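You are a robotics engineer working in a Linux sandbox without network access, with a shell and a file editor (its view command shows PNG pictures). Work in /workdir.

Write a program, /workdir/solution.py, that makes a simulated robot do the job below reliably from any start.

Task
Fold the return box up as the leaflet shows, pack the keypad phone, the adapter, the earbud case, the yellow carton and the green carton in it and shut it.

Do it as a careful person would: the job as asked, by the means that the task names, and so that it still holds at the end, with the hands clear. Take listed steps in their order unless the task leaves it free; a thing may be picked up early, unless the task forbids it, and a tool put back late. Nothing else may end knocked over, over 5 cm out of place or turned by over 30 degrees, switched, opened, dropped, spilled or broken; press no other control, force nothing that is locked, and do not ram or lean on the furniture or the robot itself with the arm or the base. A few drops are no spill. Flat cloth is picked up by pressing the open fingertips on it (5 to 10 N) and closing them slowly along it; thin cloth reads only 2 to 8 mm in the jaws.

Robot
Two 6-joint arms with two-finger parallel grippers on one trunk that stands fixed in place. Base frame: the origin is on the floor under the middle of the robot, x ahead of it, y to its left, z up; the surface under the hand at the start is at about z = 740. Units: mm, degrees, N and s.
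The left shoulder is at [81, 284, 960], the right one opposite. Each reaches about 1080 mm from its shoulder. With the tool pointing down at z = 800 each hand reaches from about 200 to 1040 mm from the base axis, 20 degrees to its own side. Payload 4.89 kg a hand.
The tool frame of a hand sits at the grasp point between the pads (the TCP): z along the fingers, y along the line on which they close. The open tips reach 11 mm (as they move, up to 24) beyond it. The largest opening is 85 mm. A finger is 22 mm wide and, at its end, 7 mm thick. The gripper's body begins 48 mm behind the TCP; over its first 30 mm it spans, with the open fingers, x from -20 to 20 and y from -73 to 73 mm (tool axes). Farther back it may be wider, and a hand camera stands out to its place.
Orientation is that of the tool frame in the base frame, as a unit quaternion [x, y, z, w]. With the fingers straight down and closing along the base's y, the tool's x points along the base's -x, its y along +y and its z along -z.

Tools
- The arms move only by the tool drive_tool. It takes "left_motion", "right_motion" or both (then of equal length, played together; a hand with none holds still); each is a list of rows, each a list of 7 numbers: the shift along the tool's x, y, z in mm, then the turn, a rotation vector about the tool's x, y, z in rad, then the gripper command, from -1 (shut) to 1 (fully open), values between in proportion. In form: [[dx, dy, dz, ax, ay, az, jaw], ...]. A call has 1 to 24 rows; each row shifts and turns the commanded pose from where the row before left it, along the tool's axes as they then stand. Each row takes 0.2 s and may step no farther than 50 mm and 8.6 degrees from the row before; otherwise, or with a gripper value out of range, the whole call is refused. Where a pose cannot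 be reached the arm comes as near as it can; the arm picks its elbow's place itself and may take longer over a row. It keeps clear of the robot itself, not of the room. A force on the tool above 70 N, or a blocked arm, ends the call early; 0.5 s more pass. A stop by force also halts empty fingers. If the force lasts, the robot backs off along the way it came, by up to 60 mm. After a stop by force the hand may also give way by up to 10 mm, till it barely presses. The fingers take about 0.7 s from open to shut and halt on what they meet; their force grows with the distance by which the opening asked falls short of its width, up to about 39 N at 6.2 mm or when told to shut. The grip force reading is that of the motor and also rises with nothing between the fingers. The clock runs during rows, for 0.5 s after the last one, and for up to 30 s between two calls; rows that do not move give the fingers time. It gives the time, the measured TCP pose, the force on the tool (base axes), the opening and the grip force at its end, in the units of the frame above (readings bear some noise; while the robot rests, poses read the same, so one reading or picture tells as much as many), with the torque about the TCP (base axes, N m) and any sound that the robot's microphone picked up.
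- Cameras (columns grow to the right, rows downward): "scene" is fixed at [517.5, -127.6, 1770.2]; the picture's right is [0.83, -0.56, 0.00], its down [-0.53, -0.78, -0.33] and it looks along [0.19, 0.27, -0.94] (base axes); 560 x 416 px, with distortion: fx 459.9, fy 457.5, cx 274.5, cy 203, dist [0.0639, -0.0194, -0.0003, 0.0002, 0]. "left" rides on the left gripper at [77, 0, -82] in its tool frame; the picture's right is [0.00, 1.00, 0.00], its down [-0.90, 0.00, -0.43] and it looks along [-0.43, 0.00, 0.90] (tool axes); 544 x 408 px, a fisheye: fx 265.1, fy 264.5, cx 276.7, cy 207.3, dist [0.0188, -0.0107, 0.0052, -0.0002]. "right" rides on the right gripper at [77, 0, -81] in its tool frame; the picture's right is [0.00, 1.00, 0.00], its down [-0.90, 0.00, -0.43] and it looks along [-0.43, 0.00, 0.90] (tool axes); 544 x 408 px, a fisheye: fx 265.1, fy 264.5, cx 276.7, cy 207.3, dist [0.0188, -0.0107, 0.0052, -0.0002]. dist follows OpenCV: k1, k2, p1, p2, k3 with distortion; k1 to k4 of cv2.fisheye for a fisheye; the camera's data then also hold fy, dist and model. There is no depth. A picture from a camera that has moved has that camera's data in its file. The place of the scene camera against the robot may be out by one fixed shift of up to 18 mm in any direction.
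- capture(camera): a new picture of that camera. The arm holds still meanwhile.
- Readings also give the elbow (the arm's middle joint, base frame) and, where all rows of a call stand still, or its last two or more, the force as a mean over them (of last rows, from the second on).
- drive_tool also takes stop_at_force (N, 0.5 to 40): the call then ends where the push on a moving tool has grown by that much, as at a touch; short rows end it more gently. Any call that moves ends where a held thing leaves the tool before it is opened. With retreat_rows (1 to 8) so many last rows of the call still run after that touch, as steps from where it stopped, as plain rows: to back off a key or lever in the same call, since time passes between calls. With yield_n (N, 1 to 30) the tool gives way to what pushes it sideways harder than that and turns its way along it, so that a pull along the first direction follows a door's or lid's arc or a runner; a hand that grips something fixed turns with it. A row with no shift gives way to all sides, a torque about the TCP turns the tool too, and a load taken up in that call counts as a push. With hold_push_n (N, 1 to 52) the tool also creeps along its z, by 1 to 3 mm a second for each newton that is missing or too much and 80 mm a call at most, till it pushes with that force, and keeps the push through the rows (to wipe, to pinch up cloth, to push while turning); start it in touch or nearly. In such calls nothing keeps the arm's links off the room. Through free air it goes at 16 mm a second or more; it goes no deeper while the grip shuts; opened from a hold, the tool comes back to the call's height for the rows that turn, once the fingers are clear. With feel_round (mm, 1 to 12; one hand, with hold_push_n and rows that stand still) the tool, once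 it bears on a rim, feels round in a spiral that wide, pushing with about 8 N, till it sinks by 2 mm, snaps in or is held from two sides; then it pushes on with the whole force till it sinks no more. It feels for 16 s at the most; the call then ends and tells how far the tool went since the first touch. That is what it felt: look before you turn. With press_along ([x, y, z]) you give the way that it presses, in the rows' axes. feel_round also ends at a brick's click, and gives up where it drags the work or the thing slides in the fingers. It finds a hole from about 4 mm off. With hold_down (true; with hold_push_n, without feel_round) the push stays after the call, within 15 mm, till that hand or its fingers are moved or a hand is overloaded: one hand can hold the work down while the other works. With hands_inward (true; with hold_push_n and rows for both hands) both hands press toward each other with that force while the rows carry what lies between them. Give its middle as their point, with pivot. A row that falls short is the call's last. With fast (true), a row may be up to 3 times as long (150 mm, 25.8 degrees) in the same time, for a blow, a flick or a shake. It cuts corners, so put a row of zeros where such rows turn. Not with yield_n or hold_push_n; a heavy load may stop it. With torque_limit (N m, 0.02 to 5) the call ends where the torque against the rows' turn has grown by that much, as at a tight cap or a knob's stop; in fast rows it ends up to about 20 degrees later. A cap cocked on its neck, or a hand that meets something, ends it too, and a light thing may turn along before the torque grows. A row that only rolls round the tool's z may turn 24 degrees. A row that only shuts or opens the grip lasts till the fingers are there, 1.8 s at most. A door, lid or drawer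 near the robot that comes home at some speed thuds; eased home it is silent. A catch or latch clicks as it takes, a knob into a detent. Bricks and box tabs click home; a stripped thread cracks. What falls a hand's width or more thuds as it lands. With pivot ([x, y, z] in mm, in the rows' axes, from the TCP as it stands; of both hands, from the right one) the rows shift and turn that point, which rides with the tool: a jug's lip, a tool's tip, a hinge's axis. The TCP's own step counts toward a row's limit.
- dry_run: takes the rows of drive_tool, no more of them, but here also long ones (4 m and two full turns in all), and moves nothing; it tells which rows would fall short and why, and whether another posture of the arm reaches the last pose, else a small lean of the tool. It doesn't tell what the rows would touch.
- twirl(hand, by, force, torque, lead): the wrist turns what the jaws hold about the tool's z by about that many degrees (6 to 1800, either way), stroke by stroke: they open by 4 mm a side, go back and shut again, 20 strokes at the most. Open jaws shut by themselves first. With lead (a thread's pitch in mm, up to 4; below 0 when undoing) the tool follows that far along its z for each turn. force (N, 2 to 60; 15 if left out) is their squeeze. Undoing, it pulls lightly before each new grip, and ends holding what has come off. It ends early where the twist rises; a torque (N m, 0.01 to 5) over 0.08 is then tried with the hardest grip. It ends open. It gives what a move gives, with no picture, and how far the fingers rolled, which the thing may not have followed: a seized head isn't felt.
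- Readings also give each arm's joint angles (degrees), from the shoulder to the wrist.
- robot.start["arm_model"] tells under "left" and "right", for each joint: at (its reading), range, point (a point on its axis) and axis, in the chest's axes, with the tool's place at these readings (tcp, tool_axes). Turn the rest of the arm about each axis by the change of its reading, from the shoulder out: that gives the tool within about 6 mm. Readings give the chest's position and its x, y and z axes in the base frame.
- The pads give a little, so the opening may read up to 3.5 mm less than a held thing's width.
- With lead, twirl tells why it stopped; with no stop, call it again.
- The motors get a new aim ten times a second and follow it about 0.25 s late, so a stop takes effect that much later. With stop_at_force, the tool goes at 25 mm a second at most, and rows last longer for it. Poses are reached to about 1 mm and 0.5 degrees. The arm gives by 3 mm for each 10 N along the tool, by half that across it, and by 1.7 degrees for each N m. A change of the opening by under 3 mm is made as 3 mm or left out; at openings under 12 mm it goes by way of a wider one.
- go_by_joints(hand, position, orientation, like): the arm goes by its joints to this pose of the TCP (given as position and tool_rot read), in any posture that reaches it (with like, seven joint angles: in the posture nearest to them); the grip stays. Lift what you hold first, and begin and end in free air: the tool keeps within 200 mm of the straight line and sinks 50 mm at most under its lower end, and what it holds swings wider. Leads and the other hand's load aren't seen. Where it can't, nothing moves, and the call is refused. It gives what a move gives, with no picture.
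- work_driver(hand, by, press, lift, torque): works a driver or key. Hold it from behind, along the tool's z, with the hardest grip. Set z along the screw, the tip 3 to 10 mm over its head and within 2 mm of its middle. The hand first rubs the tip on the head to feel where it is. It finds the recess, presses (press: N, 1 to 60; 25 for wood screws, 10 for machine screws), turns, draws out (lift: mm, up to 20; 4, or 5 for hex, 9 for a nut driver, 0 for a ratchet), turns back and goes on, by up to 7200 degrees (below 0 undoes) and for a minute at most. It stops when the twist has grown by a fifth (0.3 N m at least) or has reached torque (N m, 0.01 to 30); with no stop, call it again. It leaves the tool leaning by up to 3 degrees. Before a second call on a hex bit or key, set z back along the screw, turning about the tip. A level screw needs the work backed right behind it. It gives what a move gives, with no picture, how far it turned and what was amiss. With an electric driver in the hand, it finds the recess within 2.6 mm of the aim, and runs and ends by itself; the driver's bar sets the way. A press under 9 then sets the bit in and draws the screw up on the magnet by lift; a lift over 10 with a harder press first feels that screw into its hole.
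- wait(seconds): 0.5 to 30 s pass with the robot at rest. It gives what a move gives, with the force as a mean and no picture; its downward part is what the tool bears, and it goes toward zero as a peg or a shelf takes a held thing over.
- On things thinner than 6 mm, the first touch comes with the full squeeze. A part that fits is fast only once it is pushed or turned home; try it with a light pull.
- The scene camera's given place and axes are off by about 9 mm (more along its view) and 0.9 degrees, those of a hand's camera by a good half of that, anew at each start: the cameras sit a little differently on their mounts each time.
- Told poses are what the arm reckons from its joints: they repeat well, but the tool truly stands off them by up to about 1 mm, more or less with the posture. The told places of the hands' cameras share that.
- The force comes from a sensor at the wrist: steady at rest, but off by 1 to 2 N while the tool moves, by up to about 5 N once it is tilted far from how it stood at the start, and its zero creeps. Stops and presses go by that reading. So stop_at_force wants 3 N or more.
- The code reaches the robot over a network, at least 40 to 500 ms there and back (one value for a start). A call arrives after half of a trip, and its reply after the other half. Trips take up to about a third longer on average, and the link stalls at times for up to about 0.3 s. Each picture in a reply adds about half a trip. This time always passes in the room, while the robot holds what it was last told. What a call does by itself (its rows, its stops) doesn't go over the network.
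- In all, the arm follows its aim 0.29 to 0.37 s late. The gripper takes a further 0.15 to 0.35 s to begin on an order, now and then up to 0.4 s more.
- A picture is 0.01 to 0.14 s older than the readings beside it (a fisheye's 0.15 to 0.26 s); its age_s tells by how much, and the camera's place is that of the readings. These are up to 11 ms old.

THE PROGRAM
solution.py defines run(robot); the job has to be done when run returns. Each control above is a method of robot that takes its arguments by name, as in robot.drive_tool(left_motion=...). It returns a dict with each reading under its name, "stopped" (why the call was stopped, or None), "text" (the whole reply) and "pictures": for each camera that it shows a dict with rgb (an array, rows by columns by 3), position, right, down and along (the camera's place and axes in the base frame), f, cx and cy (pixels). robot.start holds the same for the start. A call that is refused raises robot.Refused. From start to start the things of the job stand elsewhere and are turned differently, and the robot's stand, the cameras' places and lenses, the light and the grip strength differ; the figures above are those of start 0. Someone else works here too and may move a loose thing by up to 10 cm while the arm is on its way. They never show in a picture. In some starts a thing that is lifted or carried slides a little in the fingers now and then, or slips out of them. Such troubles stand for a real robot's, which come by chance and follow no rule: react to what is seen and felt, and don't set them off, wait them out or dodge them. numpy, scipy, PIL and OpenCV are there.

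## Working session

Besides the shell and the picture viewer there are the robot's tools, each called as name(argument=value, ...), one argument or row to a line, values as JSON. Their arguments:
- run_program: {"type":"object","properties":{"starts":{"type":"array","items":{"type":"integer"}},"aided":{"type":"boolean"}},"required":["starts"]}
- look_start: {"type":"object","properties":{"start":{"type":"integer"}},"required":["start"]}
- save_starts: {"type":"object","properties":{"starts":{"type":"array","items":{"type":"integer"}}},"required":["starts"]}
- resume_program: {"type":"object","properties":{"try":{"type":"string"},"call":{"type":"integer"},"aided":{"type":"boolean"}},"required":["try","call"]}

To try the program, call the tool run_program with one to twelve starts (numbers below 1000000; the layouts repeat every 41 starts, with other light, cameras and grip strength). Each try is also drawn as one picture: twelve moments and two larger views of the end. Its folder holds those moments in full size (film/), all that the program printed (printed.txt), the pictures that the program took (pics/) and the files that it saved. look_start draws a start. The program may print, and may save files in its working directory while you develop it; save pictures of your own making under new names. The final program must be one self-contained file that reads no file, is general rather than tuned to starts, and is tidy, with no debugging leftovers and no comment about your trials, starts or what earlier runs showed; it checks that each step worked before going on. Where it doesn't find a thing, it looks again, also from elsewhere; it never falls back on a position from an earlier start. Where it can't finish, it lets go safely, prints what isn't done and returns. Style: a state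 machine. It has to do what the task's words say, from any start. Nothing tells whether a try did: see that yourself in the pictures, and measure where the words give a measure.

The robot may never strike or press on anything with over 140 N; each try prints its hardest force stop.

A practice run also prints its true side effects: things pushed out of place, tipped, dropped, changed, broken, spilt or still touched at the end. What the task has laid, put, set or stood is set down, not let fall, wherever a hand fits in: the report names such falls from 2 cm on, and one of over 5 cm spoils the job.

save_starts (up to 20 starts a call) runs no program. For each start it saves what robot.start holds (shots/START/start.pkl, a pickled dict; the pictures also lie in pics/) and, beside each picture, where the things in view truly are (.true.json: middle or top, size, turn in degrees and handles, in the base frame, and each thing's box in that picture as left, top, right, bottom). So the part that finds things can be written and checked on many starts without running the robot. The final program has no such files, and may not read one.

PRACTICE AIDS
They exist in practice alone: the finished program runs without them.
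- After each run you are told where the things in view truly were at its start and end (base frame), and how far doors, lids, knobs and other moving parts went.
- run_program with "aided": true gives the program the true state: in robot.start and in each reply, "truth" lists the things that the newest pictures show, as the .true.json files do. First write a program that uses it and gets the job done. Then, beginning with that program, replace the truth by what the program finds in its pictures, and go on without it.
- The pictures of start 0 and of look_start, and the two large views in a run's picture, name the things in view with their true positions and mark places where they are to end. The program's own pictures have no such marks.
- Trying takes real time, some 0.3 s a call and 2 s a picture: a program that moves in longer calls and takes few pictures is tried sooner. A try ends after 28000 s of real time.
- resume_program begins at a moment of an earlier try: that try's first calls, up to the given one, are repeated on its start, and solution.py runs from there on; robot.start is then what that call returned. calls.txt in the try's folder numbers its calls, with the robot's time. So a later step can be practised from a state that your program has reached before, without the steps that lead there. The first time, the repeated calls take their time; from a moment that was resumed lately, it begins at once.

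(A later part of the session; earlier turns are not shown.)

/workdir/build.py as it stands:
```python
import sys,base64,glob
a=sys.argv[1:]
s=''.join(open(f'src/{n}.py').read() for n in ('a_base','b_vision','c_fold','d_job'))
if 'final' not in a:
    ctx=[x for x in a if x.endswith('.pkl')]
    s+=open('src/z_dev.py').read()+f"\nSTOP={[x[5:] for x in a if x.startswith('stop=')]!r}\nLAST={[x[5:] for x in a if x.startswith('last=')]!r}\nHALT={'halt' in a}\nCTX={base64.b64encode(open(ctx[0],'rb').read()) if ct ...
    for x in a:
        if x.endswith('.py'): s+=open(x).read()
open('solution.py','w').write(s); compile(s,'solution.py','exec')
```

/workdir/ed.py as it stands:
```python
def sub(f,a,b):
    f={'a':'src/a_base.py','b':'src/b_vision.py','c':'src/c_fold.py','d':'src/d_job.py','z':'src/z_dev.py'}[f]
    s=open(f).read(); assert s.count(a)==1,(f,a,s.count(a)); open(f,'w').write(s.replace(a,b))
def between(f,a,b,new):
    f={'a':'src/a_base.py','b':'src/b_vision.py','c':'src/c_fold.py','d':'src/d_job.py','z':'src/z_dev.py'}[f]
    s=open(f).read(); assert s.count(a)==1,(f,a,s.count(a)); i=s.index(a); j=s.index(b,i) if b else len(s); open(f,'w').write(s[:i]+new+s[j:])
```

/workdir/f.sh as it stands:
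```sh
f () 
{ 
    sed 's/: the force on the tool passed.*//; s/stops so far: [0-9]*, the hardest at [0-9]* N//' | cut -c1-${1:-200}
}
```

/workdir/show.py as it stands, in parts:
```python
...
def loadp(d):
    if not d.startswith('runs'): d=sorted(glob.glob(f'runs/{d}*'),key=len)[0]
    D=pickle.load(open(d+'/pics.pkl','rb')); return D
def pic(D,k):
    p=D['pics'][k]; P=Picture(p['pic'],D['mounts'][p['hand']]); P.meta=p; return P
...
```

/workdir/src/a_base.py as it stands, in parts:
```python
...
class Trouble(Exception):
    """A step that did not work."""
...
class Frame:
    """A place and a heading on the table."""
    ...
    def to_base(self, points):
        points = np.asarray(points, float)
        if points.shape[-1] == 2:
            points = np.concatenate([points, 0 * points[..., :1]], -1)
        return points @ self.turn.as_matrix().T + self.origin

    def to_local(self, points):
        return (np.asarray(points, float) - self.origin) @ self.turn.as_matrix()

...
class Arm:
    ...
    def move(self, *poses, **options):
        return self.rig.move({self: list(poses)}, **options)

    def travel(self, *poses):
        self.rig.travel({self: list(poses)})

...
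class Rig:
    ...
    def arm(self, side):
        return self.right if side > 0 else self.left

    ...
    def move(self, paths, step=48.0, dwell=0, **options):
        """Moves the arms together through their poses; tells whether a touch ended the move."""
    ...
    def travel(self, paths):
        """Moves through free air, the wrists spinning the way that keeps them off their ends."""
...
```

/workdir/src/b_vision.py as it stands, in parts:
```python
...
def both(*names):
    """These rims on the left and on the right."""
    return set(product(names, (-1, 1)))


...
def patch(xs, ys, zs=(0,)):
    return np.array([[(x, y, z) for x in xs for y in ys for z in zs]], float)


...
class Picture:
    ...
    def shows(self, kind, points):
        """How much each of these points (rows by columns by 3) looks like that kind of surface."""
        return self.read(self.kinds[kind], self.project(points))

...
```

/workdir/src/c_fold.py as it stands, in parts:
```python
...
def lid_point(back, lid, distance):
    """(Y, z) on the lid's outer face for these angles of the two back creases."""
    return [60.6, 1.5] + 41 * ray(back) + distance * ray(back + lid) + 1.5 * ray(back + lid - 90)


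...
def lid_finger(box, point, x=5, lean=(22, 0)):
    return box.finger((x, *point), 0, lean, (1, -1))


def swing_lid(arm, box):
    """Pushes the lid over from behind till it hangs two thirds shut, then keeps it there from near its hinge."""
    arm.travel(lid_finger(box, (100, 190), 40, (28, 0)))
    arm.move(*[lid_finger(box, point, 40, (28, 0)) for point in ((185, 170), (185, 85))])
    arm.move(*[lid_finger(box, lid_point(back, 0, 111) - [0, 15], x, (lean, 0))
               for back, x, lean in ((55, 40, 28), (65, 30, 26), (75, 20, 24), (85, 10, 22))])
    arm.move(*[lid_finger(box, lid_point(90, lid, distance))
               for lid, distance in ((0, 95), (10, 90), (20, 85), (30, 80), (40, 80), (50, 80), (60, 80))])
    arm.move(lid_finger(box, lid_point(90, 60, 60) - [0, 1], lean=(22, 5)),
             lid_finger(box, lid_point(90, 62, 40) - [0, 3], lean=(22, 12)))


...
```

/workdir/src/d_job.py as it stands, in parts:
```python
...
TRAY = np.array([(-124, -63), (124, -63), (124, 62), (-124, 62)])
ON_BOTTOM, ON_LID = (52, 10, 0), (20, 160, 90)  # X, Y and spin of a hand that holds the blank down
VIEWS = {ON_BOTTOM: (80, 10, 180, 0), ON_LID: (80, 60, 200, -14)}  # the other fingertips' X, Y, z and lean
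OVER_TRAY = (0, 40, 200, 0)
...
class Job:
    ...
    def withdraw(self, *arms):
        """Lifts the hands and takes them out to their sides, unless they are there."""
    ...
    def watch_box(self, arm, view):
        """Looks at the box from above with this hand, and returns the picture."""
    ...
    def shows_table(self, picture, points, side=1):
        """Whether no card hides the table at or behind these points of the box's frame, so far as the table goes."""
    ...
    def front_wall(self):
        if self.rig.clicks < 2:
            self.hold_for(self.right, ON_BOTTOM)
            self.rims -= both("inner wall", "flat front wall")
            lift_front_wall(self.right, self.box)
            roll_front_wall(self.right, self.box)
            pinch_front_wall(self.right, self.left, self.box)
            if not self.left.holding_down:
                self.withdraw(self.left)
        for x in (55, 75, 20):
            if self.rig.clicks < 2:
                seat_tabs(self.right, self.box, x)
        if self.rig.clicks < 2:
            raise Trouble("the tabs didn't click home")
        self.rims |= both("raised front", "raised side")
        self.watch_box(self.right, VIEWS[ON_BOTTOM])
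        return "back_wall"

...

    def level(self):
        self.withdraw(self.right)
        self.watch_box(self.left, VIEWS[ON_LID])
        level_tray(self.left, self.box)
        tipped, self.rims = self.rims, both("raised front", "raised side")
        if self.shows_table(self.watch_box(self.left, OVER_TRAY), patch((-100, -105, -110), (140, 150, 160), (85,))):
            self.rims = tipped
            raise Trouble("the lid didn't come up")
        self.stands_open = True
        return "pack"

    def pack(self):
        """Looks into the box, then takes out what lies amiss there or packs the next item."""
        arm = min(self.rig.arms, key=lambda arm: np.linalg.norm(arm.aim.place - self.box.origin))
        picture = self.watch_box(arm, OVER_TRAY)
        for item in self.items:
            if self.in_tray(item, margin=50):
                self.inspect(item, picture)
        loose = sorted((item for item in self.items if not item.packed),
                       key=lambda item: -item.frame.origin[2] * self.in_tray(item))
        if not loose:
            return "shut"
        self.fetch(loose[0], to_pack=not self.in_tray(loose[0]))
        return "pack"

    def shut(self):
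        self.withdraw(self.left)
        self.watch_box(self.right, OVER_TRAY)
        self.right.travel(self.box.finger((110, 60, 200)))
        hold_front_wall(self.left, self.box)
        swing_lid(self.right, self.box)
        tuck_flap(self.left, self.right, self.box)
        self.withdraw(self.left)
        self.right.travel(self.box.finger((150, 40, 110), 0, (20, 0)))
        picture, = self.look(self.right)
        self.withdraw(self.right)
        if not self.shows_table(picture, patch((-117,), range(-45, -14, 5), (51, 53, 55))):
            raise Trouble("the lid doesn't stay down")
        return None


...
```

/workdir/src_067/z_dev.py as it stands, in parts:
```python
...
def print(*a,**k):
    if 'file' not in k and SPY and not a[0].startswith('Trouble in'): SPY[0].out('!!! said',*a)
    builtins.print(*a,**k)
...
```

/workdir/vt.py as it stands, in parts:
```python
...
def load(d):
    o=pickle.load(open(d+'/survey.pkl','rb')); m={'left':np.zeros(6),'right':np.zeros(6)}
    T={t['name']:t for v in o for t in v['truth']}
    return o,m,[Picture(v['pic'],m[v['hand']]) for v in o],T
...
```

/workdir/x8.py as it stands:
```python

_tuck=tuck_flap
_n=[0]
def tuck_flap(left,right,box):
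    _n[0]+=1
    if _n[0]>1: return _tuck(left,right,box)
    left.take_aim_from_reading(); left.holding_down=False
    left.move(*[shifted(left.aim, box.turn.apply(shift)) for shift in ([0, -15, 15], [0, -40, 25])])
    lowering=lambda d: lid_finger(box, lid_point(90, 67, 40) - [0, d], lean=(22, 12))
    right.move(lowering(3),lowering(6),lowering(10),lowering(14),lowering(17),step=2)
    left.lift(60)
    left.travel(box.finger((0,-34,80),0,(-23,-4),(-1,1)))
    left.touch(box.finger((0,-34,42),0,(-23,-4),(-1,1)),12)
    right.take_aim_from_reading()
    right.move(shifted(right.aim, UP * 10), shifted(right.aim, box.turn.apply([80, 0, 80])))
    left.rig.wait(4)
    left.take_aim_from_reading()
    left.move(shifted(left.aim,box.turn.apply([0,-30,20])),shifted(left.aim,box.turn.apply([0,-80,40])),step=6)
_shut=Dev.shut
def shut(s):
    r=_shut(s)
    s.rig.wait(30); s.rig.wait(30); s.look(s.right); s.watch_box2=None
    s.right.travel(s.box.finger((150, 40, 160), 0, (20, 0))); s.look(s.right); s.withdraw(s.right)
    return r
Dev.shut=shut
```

resume_program(
  try="runs/068_start94",
  call=419,
  aided=true,
)

```text
start 94: the program ran to its end; ended at 963 s after 37 calls; force stops 0; side effects: none; picture: runs/069_start94/film.png
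truly, at the start (base frame, mm): return box middle [696.0, 146.0, 741.0], turned 154.0 degrees; keypad phone middle [694.0, -218.0, 748.0], turned -92.0 degrees; return box inside top [695.0, 145.0, 743.0], turned 154.0 degrees; adapter middle [789.0, 344.0, 749.0], turned -168.0 degrees; earbud case middle [854.0, 448.0, 749.0], turned 166.0 degrees; yellow carton middle [800.0, -149.0, 749.0], turned -127.0 degrees; green carton middle [676.0, 423.0, 748.0], turned -140.0 degrees; return box lid flap middle [594.0, -59.0, 741.0], turned to 0.0 degrees (shut 90.0, open 0.0); return box right front ear middle [605.0, 283.0, 741.0], turned to 0.0 degrees (shut 90.0, open 0.0); return box lid middle [626.0, 5.0, 741.0], turned to 0.0 degrees (shut 90.0, open 0.0); return box inner wall middle [753.0, 261.0, 741.0], turned to 0.0 degrees (shut 90.0, open 0.0); return box wall top middle [742.0, 240.0, 741.0], turned to -0.0 degrees (shut 90.0, open 0.0); return box right lid wing middle [507.0, 61.0, 741.0], turned to 0.0 degrees (shut 90.0, open 0.0); return box right side middle [568.0, 209.0, 741.0], turned to 0.0 degrees (shut 90.0, open 0.0); return box front wall middle [732.0, 219.0, 741.0], turned to -0.0 degrees (shut 90.0, open 0.0); return box left lid wing middle [743.0, -56.0, 741.0], turned to 0.0 degrees (shut 90.0, open 0.0)
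truly, at the end (base frame, mm): return box middle [628.0, 1.0, 741.0], turned -89.0 degrees; keypad phone middle [657.0, -46.0, 751.0], turned -179.0 degrees; return box inside top [630.0, 1.0, 743.0], turned -89.0 degrees; adapter middle [605.0, -3.0, 752.0], turned -179.0 degrees; earbud case middle [608.0, -72.0, 752.0], turned 91.0 degrees; yellow carton middle [657.0, 58.0, 752.0], turned -180.0 degrees; green carton middle [608.0, 66.0, 751.0], turned -179.0 degrees; return box left lid wing middle [685.0, 116.0, 826.0], turned to 99.9 degrees (shut 90.0, open 0.0); return box right lid wing middle [687.0, -113.0, 826.0], turned to 99.8 degrees (shut 90.0, open 0.0); return box left side middle [627.0, 122.0, 762.0], turned to 90.2 degrees (shut 90.0, open 0.0); return box right side middle [630.0, -121.0, 762.0], turned to 90.2 degrees (shut 90.0, open 0.0); return box left front ear middle [570.0, 96.0, 762.0], turned to 89.5 degrees (shut 90.0, open 0.0); return box right front ear middle [572.0, -96.0, 762.0], turned to 89.5 degrees (shut 90.0, open 0.0); return box left back ear middle [685.0, 99.0, 762.0], turned to 86.8 degrees (shut 90.0, open 0.0); return box right back ear middle [687.0, -97.0, 762.0], turned to 88.3 degrees (shut 90.0, open 0.0); return box lid flap middle [675.0, 1.0, 891.0], turned to 37.8 degrees (shut 90.0, open 0.0)
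truly, parts that move: return box lid flap turns from 90 (shut) to 0 (open) degrees: 0 at the start, 0 to 106.8 on the way, 37.8 at the end; return box right front ear turns from 90 (shut) to 0 (open) degrees: 0 at the start, -77.3 to 156.9 on the way, 89.5 at the end; return box lid turns from 90 (shut) to 0 (open) degrees: 0 at the start, -0.1 to 90.1 on the way, 52.8 at the end; return box inner wall turns from 90 (shut) to 0 (open) degrees: 0 at the start, 0 to 109.2 on the way, 97.2 at the end; return box wall top turns from 90 (shut) to 0 (open) degrees: -0 at the start, -0.1 to 98.5 on the way, 81.7 at the end; return box right lid wing turns from 90 (shut) to 0 (open) degrees: 0 at the start, 0 to 172 on the way, 99.8 at the end; return box right side turns from 90 (shut) to 0 (open) degrees: 0 at the start, 0 to 160.3 on the way, 90.2 at the end; return box front wall turns from 90 (shut) to 0 (open) degrees: -0 at the start, -0 to 92.7 on the way, 89.3 at the end
The box is folded, packed and shut.
```

```bash
cd /workdir && . ./f.sh; cat runs/069_start94/log.txt | f 150 | tail -32; cat show.py vk.py; python - <<'E'
import pickle,numpy as np,cv2
a=pickle.load(open('runs/069_start94/pics.pkl','rb'))['pics']
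b=pickle.load(open('runs/068_start94/pics.pkl','rb'))['pics']
im=np.vstack([np.hstack([a[1]['pic']['rgb'],a[-1]['pic']['rgb']]),np.hstack([b[-1]['pic']['rgb'],b[-2]['pic']['rgb']])])
cv2.imwrite('v/a.png',im[...,::-1])
E
```

```text
420 [834] withdraw  l[-381.5 -61.9 238.3] F[-0.1 0.8 -0.9] w0  LBE=86 LFE=90 LS=90 RFE=90 RS=90
421 [837] watch_box  r[-0.8 39.6 224.0] F[0.4 0.1 0.2] w0  
423 [837] look right0 
424 [840] shut  r[110.3 58.9 224.3] F[-0.4 0.2 0.0] w0  
425 [843] bear_on  l[-20.6 -74.1 109.6] F[-0.5 -1.4 -1.5] w0  
426 [844] bear_on  l[-19.6 -76.0 81.3] F[-1.2 -1.5 -1.5] w0  
427 [846] bear_on  l[-19.4 -76.5 62.7] F[-0.3 -2.3 -0.9] w0 stopped in row 
428 [849] hold_down  l[-18.8 -77.7 60.2] F[-2.0 -8.1 19.1] w0  FW=91
429 [851] swing_lid  r[44.4 110.7 213.9] F[0.1 -2.3 0.8] w0  
430 [853] swing_lid  r[45.4 195.8 109.0] F[-0.3 -2.1 1.2] w0  
431 [855] swing_lid  r[12.9 85.8 162.0] F[-0.6 -0.3 0.5] w0  L=6
432 [857] swing_lid  r[7.8 3.4 108.3] F[0.3 1.1 2.4] w0  BW=91 L=58
433 [859] swing_lid  r[8.0 42.4 83.0] F[0.6 -1.5 5.5] w0  L=61 RBE=90
434 [860] tuck_flap  l[-19.9 -115.1 75.0] F[-0.6 -0.8 -1.5] w0  FW=89
435 [863] tuck_flap  r[7.8 41.6 69.8] F[0.4 -3.0 15.7] w0  BW=88 L=84 LF=49
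436 [864] lift  l[-19.6 -115.4 135.3] F[-0.5 -1.7 -1.8] w0  LBE=89 LF=47
437 [867] tuck_flap  l[-2.8 -47.4 104.3] F[1.0 -0.6 0.2] w0  
438 [869] tuck_flap  l[-3.2 -46.0 73.6] F[0.1 -0.9 2.8] w0 stopped in row L=90 LF=16
439 [872] tuck_flap  r[88.0 42.6 148.4] F[-0.3 -1.6 0.4] w0  LF=18
441 [881] tuck_flap  l[-3.0 -126.8 112.0] F[0.8 -0.0 0.0] w0  L=59 LF=38 RBE=88
442 [882] withdraw  l[-3.1 -126.8 183.7] F[0.7 -0.7 -0.2] w0  BW=63
443 [885] withdraw  l[-380.2 -61.4 240.5] F[-0.0 -0.2 -0.8] w0  
444 [887] shut  r[158.3 39.9 132.2] F[-0.6 -1.1 0.7] w0  BW=51 L=53
446 [887] look right1 
447 [890] withdraw  r[157.7 39.8 184.7] F[-0.4 -1.4 0.2] w0  
448 [892] withdraw  r[379.3 -72.4 240.5] F[-0.4 0.5 0.3] w0  LBE=87
452 [892] look right2 
453 [959] shut  r[159.0 40.6 182.2] F[-0.0 -1.1 0.4] w0  
455 [959] look right3 
456 [963] withdraw  r[379.7 -72.2 240.4] F[-0.1 0.7 0.8] w0  
!!! said The box is folded, packed and shut.
END 962.9 BW=51 FW=89 IW=97 L=53 LBE=87 LF=38 LFE=90 LLW=100 LS=90 RBE=88 RFE=90 RLW=100 RS=90 WT=82
import pickle,sys,glob
exec(''.join(open(f'src/{n}.py').read() for n in ('a_base','b_vision','c_fold','d_job')))
np.set_printoptions(precision=2,suppress=True,linewidth=200)
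def loadp(d):
    if not d.startswith('runs'): d=sorted(glob.glob(f'runs/{d}*'),key=len)[0]
    D=pickle.load(open(d+'/pics.pkl','rb')); return D
def pic(D,k):
    p=D['pics'][k]; P=Picture(p['pic'],D['mounts'][p['hand']]); P.meta=p; return P
def draw(P,pts=(),S=1.3,rims=True):
    im=cv2.resize(P.rgb[...,::-1].astype(np.uint8),None,fx=S,fy=S,interpolation=cv2.INTER_CUBIC)
    p=P.meta
    if p['box']:
        F=Frame(*p['box'])
        if rims and p['rims']:
            O=box_outline(both(*p['rims']) if isinstance(min(p['rims']),str) else p['rims']); G,seen=fit_outline([P],O,F)
            print('pins %.1f bare %.2f seen %.2f'%(pins_down(O,seen),share_bare([P],O,G),seen.mean()),F.to_local(G.origin)[:2],G.yaw-F.yaw); F=G
            for q,s in zip(P.project(F.to_base(P.silhouette(O,F))),seen): cv2.circle(im,tuple(((q+.5)*S).astype(int)),1,(0,255,0) if s else (0,0,255),-1)
        for a in pts:
            for q in P.project(F.to_base(a.reshape(-1,3))): cv2.circle(im,tuple(((q+.5)*S).astype(int)),1,(255,0,0),-1)
    return im[::-1,::-1]
def sheet(ims,c=2):
    while len(ims)%c: ims.append(0*ims[0])
    cv2.imwrite('v/a.png',np.vstack([np.hstack(ims[i:i+c]) for i in range(0,len(ims),c)]))
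if __name__=='__main__':
    D=loadp(sys.argv[1]); sheet([draw(pic(D,int(k))) for k in sys.argv[2:]])
from show import *
COL=dict(table=(40,90,150),card=(170,170,170),green=(0,200,0),yellow=(0,255,255),pink=(200,120,255),blue=(255,80,0),black=(0,0,180))
def kinds(P):
    im=np.zeros(P.rgb.shape,np.uint8)
    for k,c in COL.items(): im[P.kinds[k]>0]=c
    return im
if __name__=='__main__':
    ims=[]
    for a in sys.argv[1:]:
        r,k=a.split(':'); P=pic(loadp(r),int(k)); ims+=[draw(P,S=1.2),cv2.resize(kinds(P),None,fx=1.2,fy=1.2,interpolation=0)[::-1,::-1]]
    sheet(ims)
```

View /workdir/v/a.png

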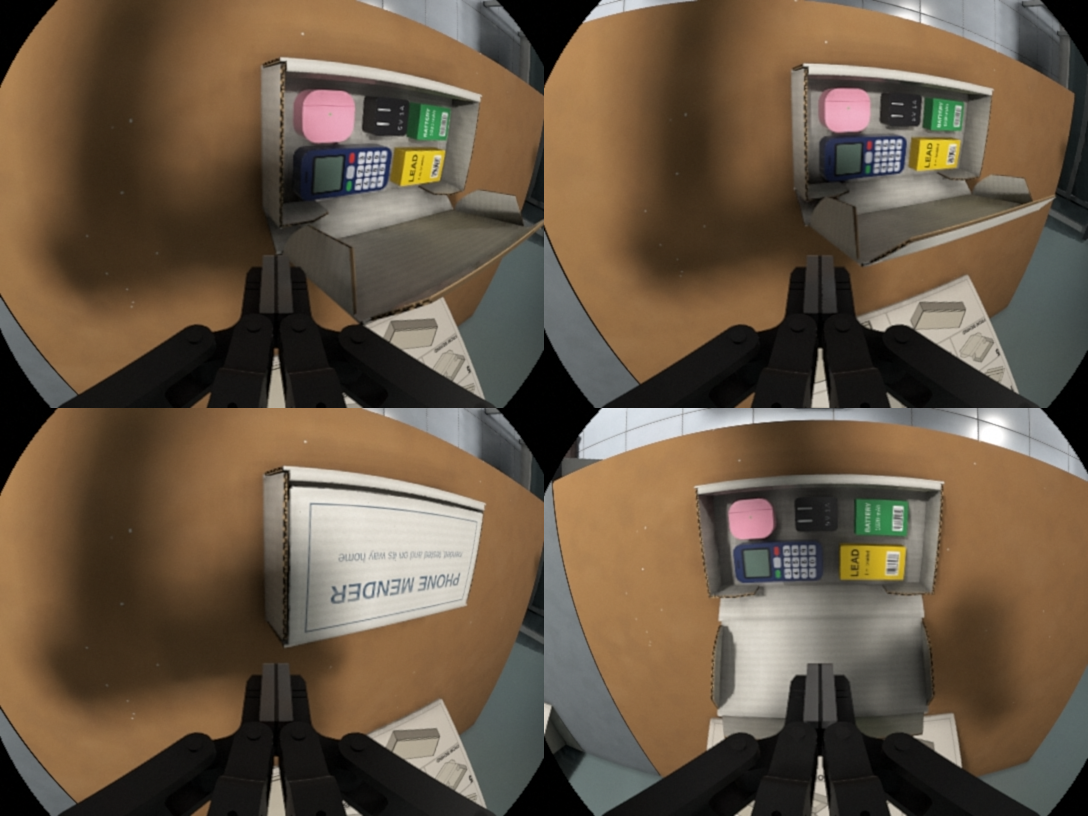

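```bash
cd /workdir && cat > e3.py <<'E'
from show import *
import os
for d in sorted(glob.glob('runs/0[56]*')):
    if not os.path.exists(d+'/pics.pkl'): continue
    D=loadp(d)
    for k,p in enumerate(D['pics']):
        if p['state']=='shut' and p['who']=='look' and p['box']:
            P=pic(D,k); F=Frame(*p['box']); L=F.to_local(P.place)
            if L[0]<100: continue
            pts=F.to_base(patch(range(-90,91,6),range(-36,37,6),(44,)))
            far=F.to_base(patch((-117,), range(-45, -14, 5), (51, 53, 55)))
            print(d[5:],k,L.round(), 'card %.2f'%P.shows('card',pts).mean(), 'col %.3f'%sum(P.shows(c,pts).mean() for c in ('green','yellow','pink')),'far table %.2f card %.2f'%(P.shows('table',far).mean(),P.shows('card',far).mean()))
E
python e3.py
```

```text
054_start48 49 [185. -38. 206.] card 1.00 col 0.000 far table 1.00 card 0.00
054_start58 52 [186. -37. 205.] card 1.00 col 0.000 far table 1.00 card 0.00
054_start60 49 [186. -37. 205.] card 1.00 col 0.000 far table 1.00 card 0.00
056_start48 22 [184. -38. 206.] card 1.00 col 0.000 far table 1.00 card 0.00
057_start43 51 [184. -37. 206.] card 1.00 col 0.000 far table 1.00 card 0.00
057_start46 58 [186. -38. 205.] card 1.00 col 0.000 far table 1.00 card 0.00
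057_start47 50 [186. -36. 206.] card 1.00 col 0.000 far table 1.00 card 0.00
057_start53 55 [185. -38. 206.] card 1.00 col 0.000 far table 1.00 card 0.00
067_start47 23 [185. -38. 206.] card 1.00 col 0.000 far table 1.00 card 0.00
068_start101 51 [185. -38. 205.] card 0.99 col 0.000 far table 1.00 card 0.00
068_start105 61 [187. -38. 206.] card 1.00 col 0.000 far table 1.00 card 0.00
068_start87 58 [184. -37. 206.] card 1.00 col 0.000 far table 1.00 card 0.00
068_start94 56 [185. -38. 204.] card 1.00 col 0.000 far table 1.00 card 0.00
069_start94 1 [186. -38. 209.] card 0.39 col 0.397 far table 1.00 card 0.00
069_start94 2 [ 378. -150.  322.] card 0.36 col 0.365 far table 0.00 card 0.00
069_start94 3 [187. -37. 258.] card 0.36 col 0.373 far table 1.00 card 0.00
```

```bash
cd /workdir && python - <<'E'
from ed import *
sub('d','''        if not self.shows_table(picture, patch((-117,), range(-45, -14, 5), (51, 53, 55))):
            raise Trouble("the lid doesn't stay down")
''','''        if picture.shows("card", self.box.to_base(patch(range(-90, 91, 6), range(-36, 37, 6), (44,)))).mean() < 0.8:
            raise Trouble("the lid sprang open")
        if not self.shows_table(picture, patch((-117,), range(-45, -14, 5), (51, 53, 55))):
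            raise Trouble("the lid stands ajar")
''')
sub('d','''    def shut(self):
''','''    def shut(self):
        """Swings the lid over and tucks its flap in, then looks across the lid from low beside the box."""
''')
E
python build.py runs/068_start94/ctx_419.pkl x8.py
```

```text
(no output)
```

resume_program(
  try="runs/068_start94",
  call=419,
  aided=true,
)

```text
start 94: the program ran to its end; ended at 1157 s after 163 calls; force stops 0; side effects: none; picture: runs/070_start94/film.png
truly, at the start (base frame, mm): return box middle [696.0, 146.0, 741.0], turned 154.0 degrees; keypad phone middle [694.0, -218.0, 748.0], turned -92.0 degrees; return box inside top [695.0, 145.0, 743.0], turned 154.0 degrees; adapter middle [789.0, 344.0, 749.0], turned -168.0 degrees; earbud case middle [854.0, 448.0, 749.0], turned 166.0 degrees; yellow carton middle [800.0, -149.0, 749.0], turned -127.0 degrees; green carton middle [676.0, 423.0, 748.0], turned -140.0 degrees; return box lid flap middle [594.0, -59.0, 741.0], turned to 0.0 degrees (shut 90.0, open 0.0); return box right front ear middle [605.0, 283.0, 741.0], turned to 0.0 degrees (shut 90.0, open 0.0); return box lid middle [626.0, 5.0, 741.0], turned to 0.0 degrees (shut 90.0, open 0.0); return box inner wall middle [753.0, 261.0, 741.0], turned to 0.0 degrees (shut 90.0, open 0.0); return box wall top middle [742.0, 240.0, 741.0], turned to -0.0 degrees (shut 90.0, open 0.0); return box right lid wing middle [507.0, 61.0, 741.0], turned to 0.0 degrees (shut 90.0, open 0.0); return box right side middle [568.0, 209.0, 741.0], turned to 0.0 degrees (shut 90.0, open 0.0); return box front wall middle [732.0, 219.0, 741.0], turned to -0.0 degrees (shut 90.0, open 0.0); return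 box left lid wing middle [743.0, -56.0, 741.0], turned to 0.0 degrees (shut 90.0, open 0.0)
truly, at the end (base frame, mm): return box middle [636.0, -1.0, 741.0], turned -91.0 degrees; keypad phone middle [653.0, -49.0, 751.0], turned 171.0 degrees; return box inside top [637.0, -1.0, 743.0], turned -91.0 degrees; adapter middle [612.0, -4.0, 752.0], turned 180.0 degrees; earbud case middle [606.0, -71.0, 752.0], turned 81.0 degrees; yellow carton middle [651.0, 57.0, 752.0], turned -168.0 degrees; green carton middle [609.0, 64.0, 751.0], turned -172.0 degrees; return box right lid wing middle [684.0, -115.0, 821.0], turned to 103.4 degrees (shut 90.0, open 0.0); return box left lid wing middle [686.0, 112.0, 821.0], turned to 103.4 degrees (shut 90.0, open 0.0); return box right side middle [635.0, -122.0, 762.0], turned to 91.9 degrees (shut 90.0, open 0.0); return box left side middle [637.0, 120.0, 762.0], turned to 91.9 degrees (shut 90.0, open 0.0); return box right back ear middle [693.0, -99.0, 761.0], turned to 88.3 degrees (shut 90.0, open 0.0); return box left back ear middle [694.0, 96.0, 761.0], turned to 88.1 degrees (shut 90.0, open 0.0); return box lid flap middle [662.0, -1.0, 882.0], turned to 44.9 degrees (shut 90.0, open 0.0); token rest middle [767.0, -662.0, 749.0], turned -90.0 degrees; return box wall top middle [578.0, -1.0, 783.0], turned to 81.8 degrees (shut 90.0, open 0.0)
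truly, parts that move: return box lid flap turns from 90 (shut) to 0 (open) degrees: 0 at the start, 0 to 83.5 on the way, 44.9 at the end; return box right front ear turns from 90 (shut) to 0 (open) degrees: 0 at the start, 0 to 0 on the way, 0 at the end; return box lid turns from 90 (shut) to 0 (open) degrees: 0 at the start, 0 to 100.9 on the way, 61.3 at the end; return box inner wall turns from 90 (shut) to 0 (open) degrees: 0 at the start, 0 to 97.4 on the way, 97.1 at the end; return box wall top turns from 90 (shut) to 0 (open) degrees: -0 at the start, -0 to 81.8 on the way, 81.8 at the end; return box right lid wing turns from 90 (shut) to 0 (open) degrees: 0 at the start, 0 to 172 on the way, 103.4 at the end; return box right side turns from 90 (shut) to 0 (open) degrees: 0 at the start, 0 to 91.9 on the way, 91.9 at the end; return box front wall turns from 90 (shut) to 0 (open) degrees: -0 at the start, -0 to 90.6 on the way, 89.3 at the end
Trouble in shutting the lid: the lid sprang open
Trouble in shutting the lid: the lid sprang open
Trouble in shutting the lid: the lid sprang open
Trouble in shutting the lid: the lid sprang open
Trouble in shutting the lid: the lid sprang open
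Not done: shutting the lid
Not in the box: nothing
```

```bash
cd /workdir && . ./f.sh; cat runs/070_start94/log.txt | f 150 | tail -48
```

```text
537 [1066] tuck_flap  l[-2.1 -46.5 83.6] F[0.1 -1.8 2.5] w0 stopped in row RBE=102
538 [1067] tuck_flap  r[86.7 42.1 150.4] F[-0.0 -1.5 0.1] w0  BW=70
540 [1075] tuck_flap  l[-2.0 -45.5 103.2] F[-0.0 -0.2 1.5] w0  L=87 LF=46 LLW=158 RBE=110 RLW=158
541 [1077] withdraw  l[-2.2 -45.6 183.8] F[0.5 -0.0 -0.6] w0  BW=57 L=66 RBE=88 RLW=104
542 [1079] withdraw  l[-381.4 -66.9 240.4] F[-0.1 0.3 -0.5] w0  
543 [1081] shut  r[158.3 39.9 131.6] F[-0.7 -1.7 0.7] w0  BW=52 L=61
545 [1081] look right7 
546 [1084] withdraw  r[157.7 39.8 184.6] F[-0.4 -1.3 0.1] w0  
547 [1086] withdraw  r[378.2 -70.7 239.5] F[-0.6 0.0 0.2] w0  LLW=103
!!! the lid sprang open
=== shut after call 548 [1086] box [629.3 -1.1 740.0 -89.7]
549 [1092] watch_box  r[1.0 40.5 225.3] F[0.1 0.2 0.3] w0  
551 [1092] look right8 
552 [1096] shut  r[108.0 59.9 224.5] F[-0.4 0.2 0.3] w0  
553 [1099] bear_on  l[-19.3 -75.4 111.2] F[-1.5 -1.6 -1.7] w0  
554 [1100] bear_on  l[-19.8 -75.5 80.8] F[-0.8 -1.6 -1.6] w0  
555 [1102] bear_on  l[-19.8 -76.0 63.2] F[-1.0 -2.7 -1.3] w0 stopped in row 
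556 [1105] hold_down  l[-19.4 -77.7 60.3] F[-2.8 -7.4 18.6] w0  FW=91
557 [1107] swing_lid  r[45.6 111.2 214.8] F[-0.4 -2.3 1.4] w0  
558 [1109] swing_lid  r[45.2 196.5 109.3] F[-0.2 -2.3 1.5] w0  
559 [1111] swing_lid  r[13.0 86.9 162.8] F[-0.2 -1.3 0.9] w0  
560 [1113] swing_lid  r[8.6 18.8 139.1] F[-4.0 33.3 53.4] w0  BW=63 L=68 LLW=107 RLW=107 box[-1.3 0.1]-0.2 tilt2
561 [1115] swing_lid  r[7.6 50.8 103.0] F[0.7 13.4 40.0] w0  BW=67 LLW=110 RBE=116 RLW=111
562 [1116] tuck_flap  l[-20.0 -115.7 74.1] F[-1.5 -1.4 -2.2] w0  BW=69 LLW=115 RLW=117
563 [1117] tuck_flap  r[7.4 41.2 80.6] F[0.1 -1.9 6.3] w0  BW=72 L=86 LLW=157 RBE=107 RLW=158
564 [1120] tuck_flap  l[-3.9 -93.8 75.5] F[0.1 -0.9 -0.5] w0  
565 [1123] tuck_flap  l[-2.4 -58.5 69.5] F[-0.2 -6.6 -0.2] w0  BW=70 FW=89 L=84 LF=78 LLW=153 RBE=105 RLW=154
566 [1125] tuck_flap  r[7.4 42.3 71.5] F[1.3 -0.9 10.3] w0  BW=68 L=100 LF=66 LLW=172 RBE=97 RLW=172
567 [1127] tuck_flap  l[-2.1 -79.4 103.9] F[0.3 -0.5 -0.6] w0  
568 [1128] tuck_flap  r[7.3 42.4 71.0] F[0.6 -1.5 15.8] w0  
569 [1130] tuck_flap  l[-2.0 -47.6 85.4] F[1.0 -0.4 0.4] w0  RBE=99
570 [1131] tuck_flap  l[-1.3 -48.3 81.2] F[-0.3 -3.6 2.3] w0 stopped in row RBE=101
571 [1133] tuck_flap  r[87.4 42.1 150.5] F[-0.5 -2.1 0.3] w0   box[-1.3 2.1]-0.2
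572 [1133] tuck_flap   box[-1.3 2.1]-0.2
573 [1141] tuck_flap  l[-1.4 -47.1 103.7] F[0.5 -0.4 0.9] w0  L=86 LF=52 LLW=154 RBE=109 RLW=154 box[-1.3 6.1]-0.2
574 [1142] withdraw  l[-1.6 -46.8 184.9] F[0.6 -0.6 -0.5] w0  BW=57 L=67 LF=45 RBE=88 RLW=104 box[-1.3 6.1]-0.2
575 [1145] withdraw  l[-381.5 -67.7 239.3] F[-0.8 0.0 -0.6] w0   box[-1.3 6.1]-0.2
576 [1148] shut  r[157.7 39.6 131.6] F[-0.7 -1.6 0.7] w0  BW=52 L=61 box[-0.3 6.1]-1.2
577 [1148] look   box[-0.3 6.1]-1.2
578 [1148] look right9  box[-0.3 6.1]-1.2
579 [1151] withdraw  r[157.7 39.2 184.8] F[-0.6 -1.6 0.5] w0   box[-0.3 6.1]-1.2
580 [1153] withdraw  r[378.4 -71.8 240.2] F[-0.2 0.1 0.2] w0  LLW=103 box[-0.3 6.1]-1.2
!!! the lid sprang open
581 [1153] let_go   box[-0.3 6.1]-1.2
582 [1153] let_go   box[-0.3 6.1]-1.2
!!! said Not done: shutting the lid
!!! said Not in the box: nothing
END 1153.0 BW=52 FW=89 IW=97 L=61 LBE=87 LF=45 LLW=103 LS=92 RBE=88 RLW=104 RS=92 WT=82
```

```bash
cd /workdir && python - <<'E'
from ed import *
between('c','''def swing_lid(arm, box):
''','''def tuck_flap(''','''def swing_lid(arm, box, creased):
    """Pushes the lid over from behind till it hangs two thirds shut, then keeps it there from near its hinge.

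    A lid that is creased already would fold before the back wall is up, so the wall itself is pushed then.
    """
    arm.travel(lid_finger(box, (100, 190), 40, (28, 0)))
    arm.move(*[lid_finger(box, point, 40, (28, 0)) for point in ((185, 170), (185, 85))])
    if creased:
        arm.move(*[lid_finger(box, point, 105, (35, 10)) for point in ((150, 60), (110, 25), (85, 25), (63, 30))])
        arm.move(*[lid_finger(box, lid_point(90, 58, distance) - [1, 1], x, (lean, 12))
                   for distance, x, lean in ((0, 100, 35), (12, 80, 30), (26, 40, 25))], step=10)
    else:
        arm.move(*[lid_finger(box, lid_point(back, 0, 111) - [0, 15], x, (lean, 0))
                   for back, x, lean in ((55, 40, 28), (65, 30, 26), (75, 20, 24), (85, 10, 22))])
        arm.move(*[lid_finger(box, lid_point(90, lid, distance))
                   for lid, distance in ((0, 95), (10, 90), (20, 85), (30, 80), (40, 80), (50, 80), (60, 80))])
        arm.move(lid_finger(box, lid_point(90, 60, 60) - [0, 1], lean=(22, 5)))
    arm.move(lid_finger(box, lid_point(90, 62, 40) - [0, 3], lean=(22, 12)))


''')
sub('d','''        swing_lid(self.right, self.box)
''','''        creased = "lid" in self.done
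        self.done.add("lid")
        swing_lid(self.right, self.box, creased)
''')
E
python build.py runs/068_start94/ctx_419.pkl x8.py
```

```text
(no output)
```

resume_program(
  try="runs/068_start94",
  call=419,
  aided=true,
)

```text
start 94: the program ran to its end; ended at 1030 s after 71 calls; force stops 0; side effects: none; picture: runs/071_start94/film.png
truly, at the start (base frame, mm): return box middle [696.0, 146.0, 741.0], turned 154.0 degrees; keypad phone middle [694.0, -218.0, 748.0], turned -92.0 degrees; return box inside top [695.0, 145.0, 743.0], turned 154.0 degrees; adapter middle [789.0, 344.0, 749.0], turned -168.0 degrees; earbud case middle [854.0, 448.0, 749.0], turned 166.0 degrees; yellow carton middle [800.0, -149.0, 749.0], turned -127.0 degrees; green carton middle [676.0, 423.0, 748.0], turned -140.0 degrees; return box lid flap middle [594.0, -59.0, 741.0], turned to 0.0 degrees (shut 90.0, open 0.0); return box right front ear middle [605.0, 283.0, 741.0], turned to 0.0 degrees (shut 90.0, open 0.0); return box lid middle [626.0, 5.0, 741.0], turned to 0.0 degrees (shut 90.0, open 0.0); return box inner wall middle [753.0, 261.0, 741.0], turned to 0.0 degrees (shut 90.0, open 0.0); return box wall top middle [742.0, 240.0, 741.0], turned to -0.0 degrees (shut 90.0, open 0.0); return box right lid wing middle [507.0, 61.0, 741.0], turned to 0.0 degrees (shut 90.0, open 0.0); return box right side middle [568.0, 209.0, 741.0], turned to 0.0 degrees (shut 90.0, open 0.0); return box front wall middle [732.0, 219.0, 741.0], turned to -0.0 degrees (shut 90.0, open 0.0); return box left lid wing middle [743.0, -56.0, 741.0], turned to 0.0 degrees (shut 90.0, open 0.0)
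truly, at the end (base frame, mm): return box middle [632.0, 0.0, 741.0], turned -90.0 degrees; keypad phone middle [660.0, -46.0, 751.0], turned -180.0 degrees; return box inside top [634.0, 0.0, 743.0], turned -90.0 degrees; adapter middle [609.0, -3.0, 752.0], turned -179.0 degrees; earbud case middle [611.0, -72.0, 752.0], turned 91.0 degrees; yellow carton middle [661.0, 58.0, 752.0], turned -180.0 degrees; green carton middle [612.0, 66.0, 751.0], turned -179.0 degrees; return box left side middle [631.0, 122.0, 762.0], turned to 90.2 degrees (shut 90.0, open 0.0); return box right side middle [633.0, -121.0, 762.0], turned to 90.2 degrees (shut 90.0, open 0.0); return box left lid wing middle [636.0, 115.0, 766.0], turned to 97.8 degrees (shut 90.0, open 0.0); return box right lid wing middle [638.0, -115.0, 766.0], turned to 97.7 degrees (shut 90.0, open 0.0); return box left back ear middle [689.0, 99.0, 762.0], turned to 89.3 degrees (shut 90.0, open 0.0); return box right back ear middle [690.0, -97.0, 762.0], turned to 89.3 degrees (shut 90.0, open 0.0); token rest middle [767.0, -662.0, 749.0], turned -90.0 degrees; return box wall top middle [574.0, 0.0, 783.0], turned to 82.5 degrees (shut 90.0, open 0.0); return box lid middle [639.0, 0.0, 781.0], turned to 94.6 degrees (shut 90.0, open 0.0)
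truly, parts that move: return box lid flap turns from 90 (shut) to 0 (open) degrees: 0 at the start, 0 to 96.5 on the way, 84 at the end; return box right front ear turns from 90 (shut) to 0 (open) degrees: 0 at the start, 0 to 0 on the way, 0 at the end; return box lid turns from 90 (shut) to 0 (open) degrees: 0 at the start, 0 to 94.7 on the way, 94.6 at the end; return box inner wall turns from 90 (shut) to 0 (open) degrees: 0 at the start, 0 to 97.4 on the way, 97 at the end; return box wall top turns from 90 (shut) to 0 (open) degrees: -0 at the start, -0 to 82.5 on the way, 82.5 at the end; return box right lid wing turns from 90 (shut) to 0 (open) degrees: 0 at the start, 0 to 100 on the way, 97.7 at the end; return box right side turns from 90 (shut) to 0 (open) degrees: 0 at the start, 0 to 90.3 on the way, 90.2 at the end; return box front wall turns from 90 (shut) to 0 (open) degrees: -0 at the start, -0 to 90.6 on the way, 89.4 at the end
Trouble in shutting the lid: the lid sprang open
The box is folded, packed and shut.
```

```bash
cd /workdir && . ./f.sh; cat runs/071_start94/log.txt | f 150 | sed -n 28,75p
```

```text
449 [892] withdraw  r[379.2 -73.0 239.3] F[0.1 0.3 0.3] w0  LBE=87
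!!! the lid sprang open
=== shut after call 450 [892] box [627.0 0.0 740.0 -89.2]
451 [896] watch_box  r[-1.0 39.8 224.7] F[0.4 0.2 0.1] w0  
453 [896] look right2 
454 [900] shut  r[110.8 60.0 224.2] F[-0.5 0.4 0.4] w0  
455 [904] bear_on  l[-21.0 -75.8 109.0] F[-1.1 -1.3 -1.2] w0  
456 [905] bear_on  l[-19.7 -76.4 81.9] F[-0.9 -1.0 -1.5] w0  
457 [907] bear_on  l[-19.9 -75.8 63.6] F[-0.2 -1.8 -0.9] w0 stopped in row 
458 [909] hold_down  l[-19.3 -77.8 60.1] F[-1.8 -7.0 18.7] w0  FW=91
459 [912] swing_lid  r[44.5 111.0 214.6] F[-0.2 -2.2 1.1] w0  
460 [914] swing_lid  r[45.4 195.8 108.7] F[-0.6 -1.7 1.5] w0  
461 [916] swing_lid  r[113.0 79.1 51.0] F[-0.2 1.7 1.5] w0  BW=87 L=51
462 [919] swing_lid  r[43.8 54.4 78.0] F[1.8 -0.7 2.6] w0  BW=85 L=68 box[-0.3 1.9]-0.6
463 [920] swing_lid  r[7.1 42.1 81.7] F[1.0 -0.3 2.3] w0  L=73 LBE=89 box[-0.3 1.9]-0.6
464 [922] tuck_flap  l[-20.0 -115.6 73.6] F[-1.2 -0.9 -1.5] w0  FW=89 box[-0.3 1.9]-0.6
465 [923] tuck_flap  r[7.2 40.5 78.1] F[1.2 -0.3 2.8] w0  L=77 box[-0.3 1.9]-0.6
466 [926] tuck_flap  l[-3.4 -94.7 75.8] F[-0.0 -0.7 -0.2] w0   box[-0.3 1.9]-0.6
467 [929] tuck_flap  l[-2.4 -58.2 70.9] F[-0.7 -5.3 -0.4] w0  L=73 LF=96 box[-0.3 1.9]-0.6
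468 [931] tuck_flap  r[6.9 41.5 72.7] F[0.4 -1.8 13.4] w0  L=82 LF=94 box[-0.2 2.9]-0.6
469 [933] tuck_flap  l[-2.3 -78.7 104.6] F[0.1 -0.0 -0.8] w0  L=84 LF=91 box[-0.2 2.9]-0.6
470 [935] tuck_flap  r[6.6 40.3 67.7] F[1.7 -3.5 12.2] w0  BW=87 L=94 LF=85 RLW=98 box[-0.2 3.9]-0.6
471 [936] tuck_flap  l[-2.3 -46.6 86.3] F[0.5 -0.5 0.6] w0   box[-0.2 3.9]-0.6
472 [938] tuck_flap  l[-2.3 -47.0 68.7] F[0.1 -1.1 4.9] w0   box[-0.2 3.9]-0.6
473 [940] tuck_flap  r[86.5 40.3 143.8] F[-0.1 -1.3 0.0] w0   box[-0.2 3.9]-0.6
474 [940] tuck_flap   box[-0.2 3.9]-0.6
475 [948] tuck_flap  l[-2.1 -46.5 104.4] F[0.2 0.2 -0.2] w0   box[-0.2 3.9]-0.6
476 [949] withdraw  l[-2.4 -46.6 185.2] F[0.1 -0.4 0.0] w0   box[-0.2 3.9]-0.6
477 [952] withdraw  l[-381.1 -64.0 239.4] F[-0.4 0.6 -1.2] w0   box[-0.2 3.9]-0.6
478 [953] shut  r[157.9 39.6 129.3] F[-0.8 -1.3 0.9] w0   box[-0.2 3.9]-0.6
479 [953] look   box[-0.2 3.9]-0.6
480 [953] look right3  box[-0.2 3.9]-0.6
481 [956] withdraw  r[158.2 39.4 184.5] F[-0.3 -1.4 0.3] w0   box[-0.2 3.9]-0.6
482 [959] withdraw  r[379.2 -72.9 241.5] F[-0.2 0.4 0.2] w0  LLW=98 box[-0.2 3.9]-0.6
483 [959] shut   box[-0.2 3.9]-0.6
484 [959] shut   box[-0.2 3.9]-0.6
485 [959] look   box[-0.2 3.9]-0.6
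486 [959] look right4  box[-0.2 3.9]-0.6
487 [1025] shut  r[157.3 39.3 182.0] F[-0.0 -1.5 0.9] w0   box[-0.2 3.9]-0.6
488 [1025] look   box[-0.2 3.9]-0.6
489 [1025] look right5  box[-0.2 3.9]-0.6
490 [1029] withdraw  r[378.8 -72.8 239.7] F[-0.4 0.7 0.3] w0   box[-0.2 3.9]-0.6
!!! said The box is folded, packed and shut.
END 1029.3 BW=87 FW=89 IW=97 L=94 LBE=89 LF=85 LLW=98 LS=90 RBE=88 RLW=98 RS=90 WT=82
```

```bash
cd /workdir && python - <<'E'
from ed import *
between('d','''    def level(self):
''','''    def pack(self):''','''    def level(self):
        if self.rims != TRAY_RIMS:
            self.withdraw(self.right)
            self.watch_box(self.left, VIEWS[ON_LID])
            level_tray(self.left, self.box)
            self.rims = TRAY_RIMS
        if self.shows_table(self.watch_box(self.left, OVER_TRAY), patch((-100, -105, -110), (140, 150, 160), (85,))):
            self.rims = both("raised wing", "raised flap")
            raise Trouble("the lid didn't come up")
        self.stands_open = True
        return "pack"

''')
sub('d','''ON_BOTTOM, ON_LID =''','''TRAY_RIMS = both("raised front", "raised side")
ON_BOTTOM, ON_LID =''')
sub('d','''        self.rims |= both("raised front", "raised side")
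''','''        self.rims |= TRAY_RIMS
''')
E
cat > x9.py <<'E'

def once_after(f,k=1):
    n=[0]
    def g(*a,**kw):
        n[0]+=1
        r=f(*a,**kw)
        if n[0]==k: raise Trouble('injected after '+f.__name__)
        return r
    return g
def once_skip(f):
    n=[0]
    def g(*a,**kw):
        n[0]+=1
        if n[0]>1: return f(*a,**kw)
    return g
crease_back_wall=once_after(crease_back_wall)
crease_flap=once_after(crease_flap)
crease_wing=once_after(crease_wing,2)
level_tray=once_skip(level_tray)
E
python build.py runs/068_start94/ctx_252.pkl x9.py
```

```text
(no output)
```

resume_program(
  try="runs/068_start94",
  call=252,
  aided=true,
)

```text
start 94: the program ran to its end; ended at 2692 s after 1463 calls; force stops 0; side effects: none; picture: runs/072_start94/film.png
truly, at the start (base frame, mm): return box middle [696.0, 146.0, 741.0], turned 154.0 degrees; keypad phone middle [694.0, -218.0, 748.0], turned -92.0 degrees; return box inside top [695.0, 145.0, 743.0], turned 154.0 degrees; adapter middle [789.0, 344.0, 749.0], turned -168.0 degrees; earbud case middle [854.0, 448.0, 749.0], turned 166.0 degrees; yellow carton middle [800.0, -149.0, 749.0], turned -127.0 degrees; green carton middle [676.0, 423.0, 748.0], turned -140.0 degrees; return box lid flap middle [594.0, -59.0, 741.0], turned to 0.0 degrees (shut 90.0, open 0.0); return box right front ear middle [605.0, 283.0, 741.0], turned to 0.0 degrees (shut 90.0, open 0.0); return box lid middle [626.0, 5.0, 741.0], turned to 0.0 degrees (shut 90.0, open 0.0); return box inner wall middle [753.0, 261.0, 741.0], turned to 0.0 degrees (shut 90.0, open 0.0); return box wall top middle [742.0, 240.0, 741.0], turned to -0.0 degrees (shut 90.0, open 0.0); return box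 right lid wing middle [507.0, 61.0, 741.0], turned to 0.0 degrees (shut 90.0, open 0.0); return box right side middle [568.0, 209.0, 741.0], turned to 0.0 degrees (shut 90.0, open 0.0); return box front wall middle [732.0, 219.0, 741.0], turned to -0.0 degrees (shut 90.0, open 0.0); return box left lid wing middle [743.0, -56.0, 741.0], turned to 0.0 degrees (shut 90.0, open 0.0)
truly, at the end (base frame, mm): return box middle [687.0, -38.0, 774.0], turned -58.0 degrees; keypad phone middle [693.0, -89.0, 748.0], turned 170.0 degrees; return box inside top [688.0, -37.0, 775.0], turned -58.0 degrees; adapter middle [623.0, 368.0, 749.0], turned -180.0 degrees; earbud case middle [854.0, 448.0, 749.0], turned 166.0 degrees; yellow carton middle [821.0, -254.0, 749.0], turned -127.0 degrees; green carton middle [676.0, 423.0, 748.0], turned -140.0 degrees; return box right side middle [761.0, -135.0, 792.0], turned to 90.2 degrees (shut 90.0, open 0.0); return box front wall middle [653.0, -59.0, 825.0], turned to 89.3 degrees (shut 90.0, open 0.0); return box left side middle [632.0, 71.0, 792.0], turned to 90.3 degrees (shut 90.0, open 0.0); return box wall top middle [665.0, -52.0, 841.0], turned to 83.9 degrees (shut 90.0, open 0.0); return box left lid wing middle [753.0, 138.0, 758.0], turned to 102.9 degrees (shut 90.0, open 0.0); return box left back ear middle [686.0, 77.0, 759.0], turned to 85.9 degrees (shut 90.0, open 0.0); token rest middle [767.0, -662.0, 749.0], turned -90.0 degrees; return box right back ear middle [789.0, -89.0, 760.0], turned to 87.3 degrees (shut 90.0, open 0.0)
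truly, parts that move: return box lid flap turns from 90 (shut) to 0 (open) degrees: 0 at the start, 0 to 106.3 on the way, 55.5 at the end; return box right front ear turns from 90 (shut) to 0 (open) degrees: 0 at the start, -77.3 to 156.9 on the way, 89.5 at the end; return box lid turns from 90 (shut) to 0 (open) degrees: 0 at the start, -1.8 to 10.2 on the way, -1.8 at the end; return box inner wall turns from 90 (shut) to 0 (open) degrees: 0 at the start, 0 to 109.2 on the way, 95 at the end; return box wall top turns from 90 (shut) to 0 (open) degrees: -0 at the start, -0.1 to 98.5 on the way, 83.9 at the end; return box right lid wing turns from 90 (shut) to 0 (open) degrees: 0 at the start, 0 to 172 on the way, 99.9 at the end; return box right side turns from 90 (shut) to 0 (open) degrees: 0 at the start, 0 to 160.3 on the way, 90.2 at the end; return box front wall turns from 90 (shut) to 0 (open) degrees: -0 at the start, -0 to 92.7 on the way, 89.3 at the end
Trouble in folding up the back wall: injected after crease_back_wall
Trouble in folding the lid's flap: injected after crease_flap
Trouble in folding the lid's wings: injected after crease_wing
The adapter came down on something, and is taken out again.
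Trouble in packing the things: the box can't be made out
Trouble in packing the things: the box can't be made out
Trouble in packing the things: the box can't be made out
Trouble in packing the things: the box can't be made out
Trouble in packing the things: the box can't be made out
Trouble in packing the things: the box can't be made out
Trouble in packing the things: the box can't be made out
Trouble in packing the things: the box can't be made out
Trouble in packing the things: the box can't be made out
Trouble in packing the things: the box can't be made out
Trouble in packing the things: the box can't be made out
Trouble in packing the things: the box can't be made out
Trouble in packing the things: the box can't be made out
Trouble in packing the things: the box can't be made out
Trouble in packing the things: the box can't be made out
Trouble in packing the things: the box can't be made out
Trouble in packing the things: the box can't be made out
Trouble in packing the things: the box can't be made out
Trouble in packing the things: the box can't be made out
Trouble in packing the things: the box can't be made out
Trouble in packing the things: the box can't be made out
Trouble in packing the things: the box can't be made out
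Trouble in packing the things: the box can't be made out
Trouble in packing the things: the box can't be made out
Trouble in packing the things: the box can't be made out
Trouble in packing the things: the box can't be made out
Trouble in packing the things: the box can't be made out
Trouble in packing the things: the box can't be made out
Trouble in packing the things: the box can't be made out
Trouble in packing the things: the box can't be made out
Trouble in packing the things: the box can't be made out
Trouble in packing the things: the box can't be made out
Trouble in packing the things: the box can't be made out
Not done: packing the things; shutting the lid
Not in the box: adapter, earbud case, yellow carton, green carton
```

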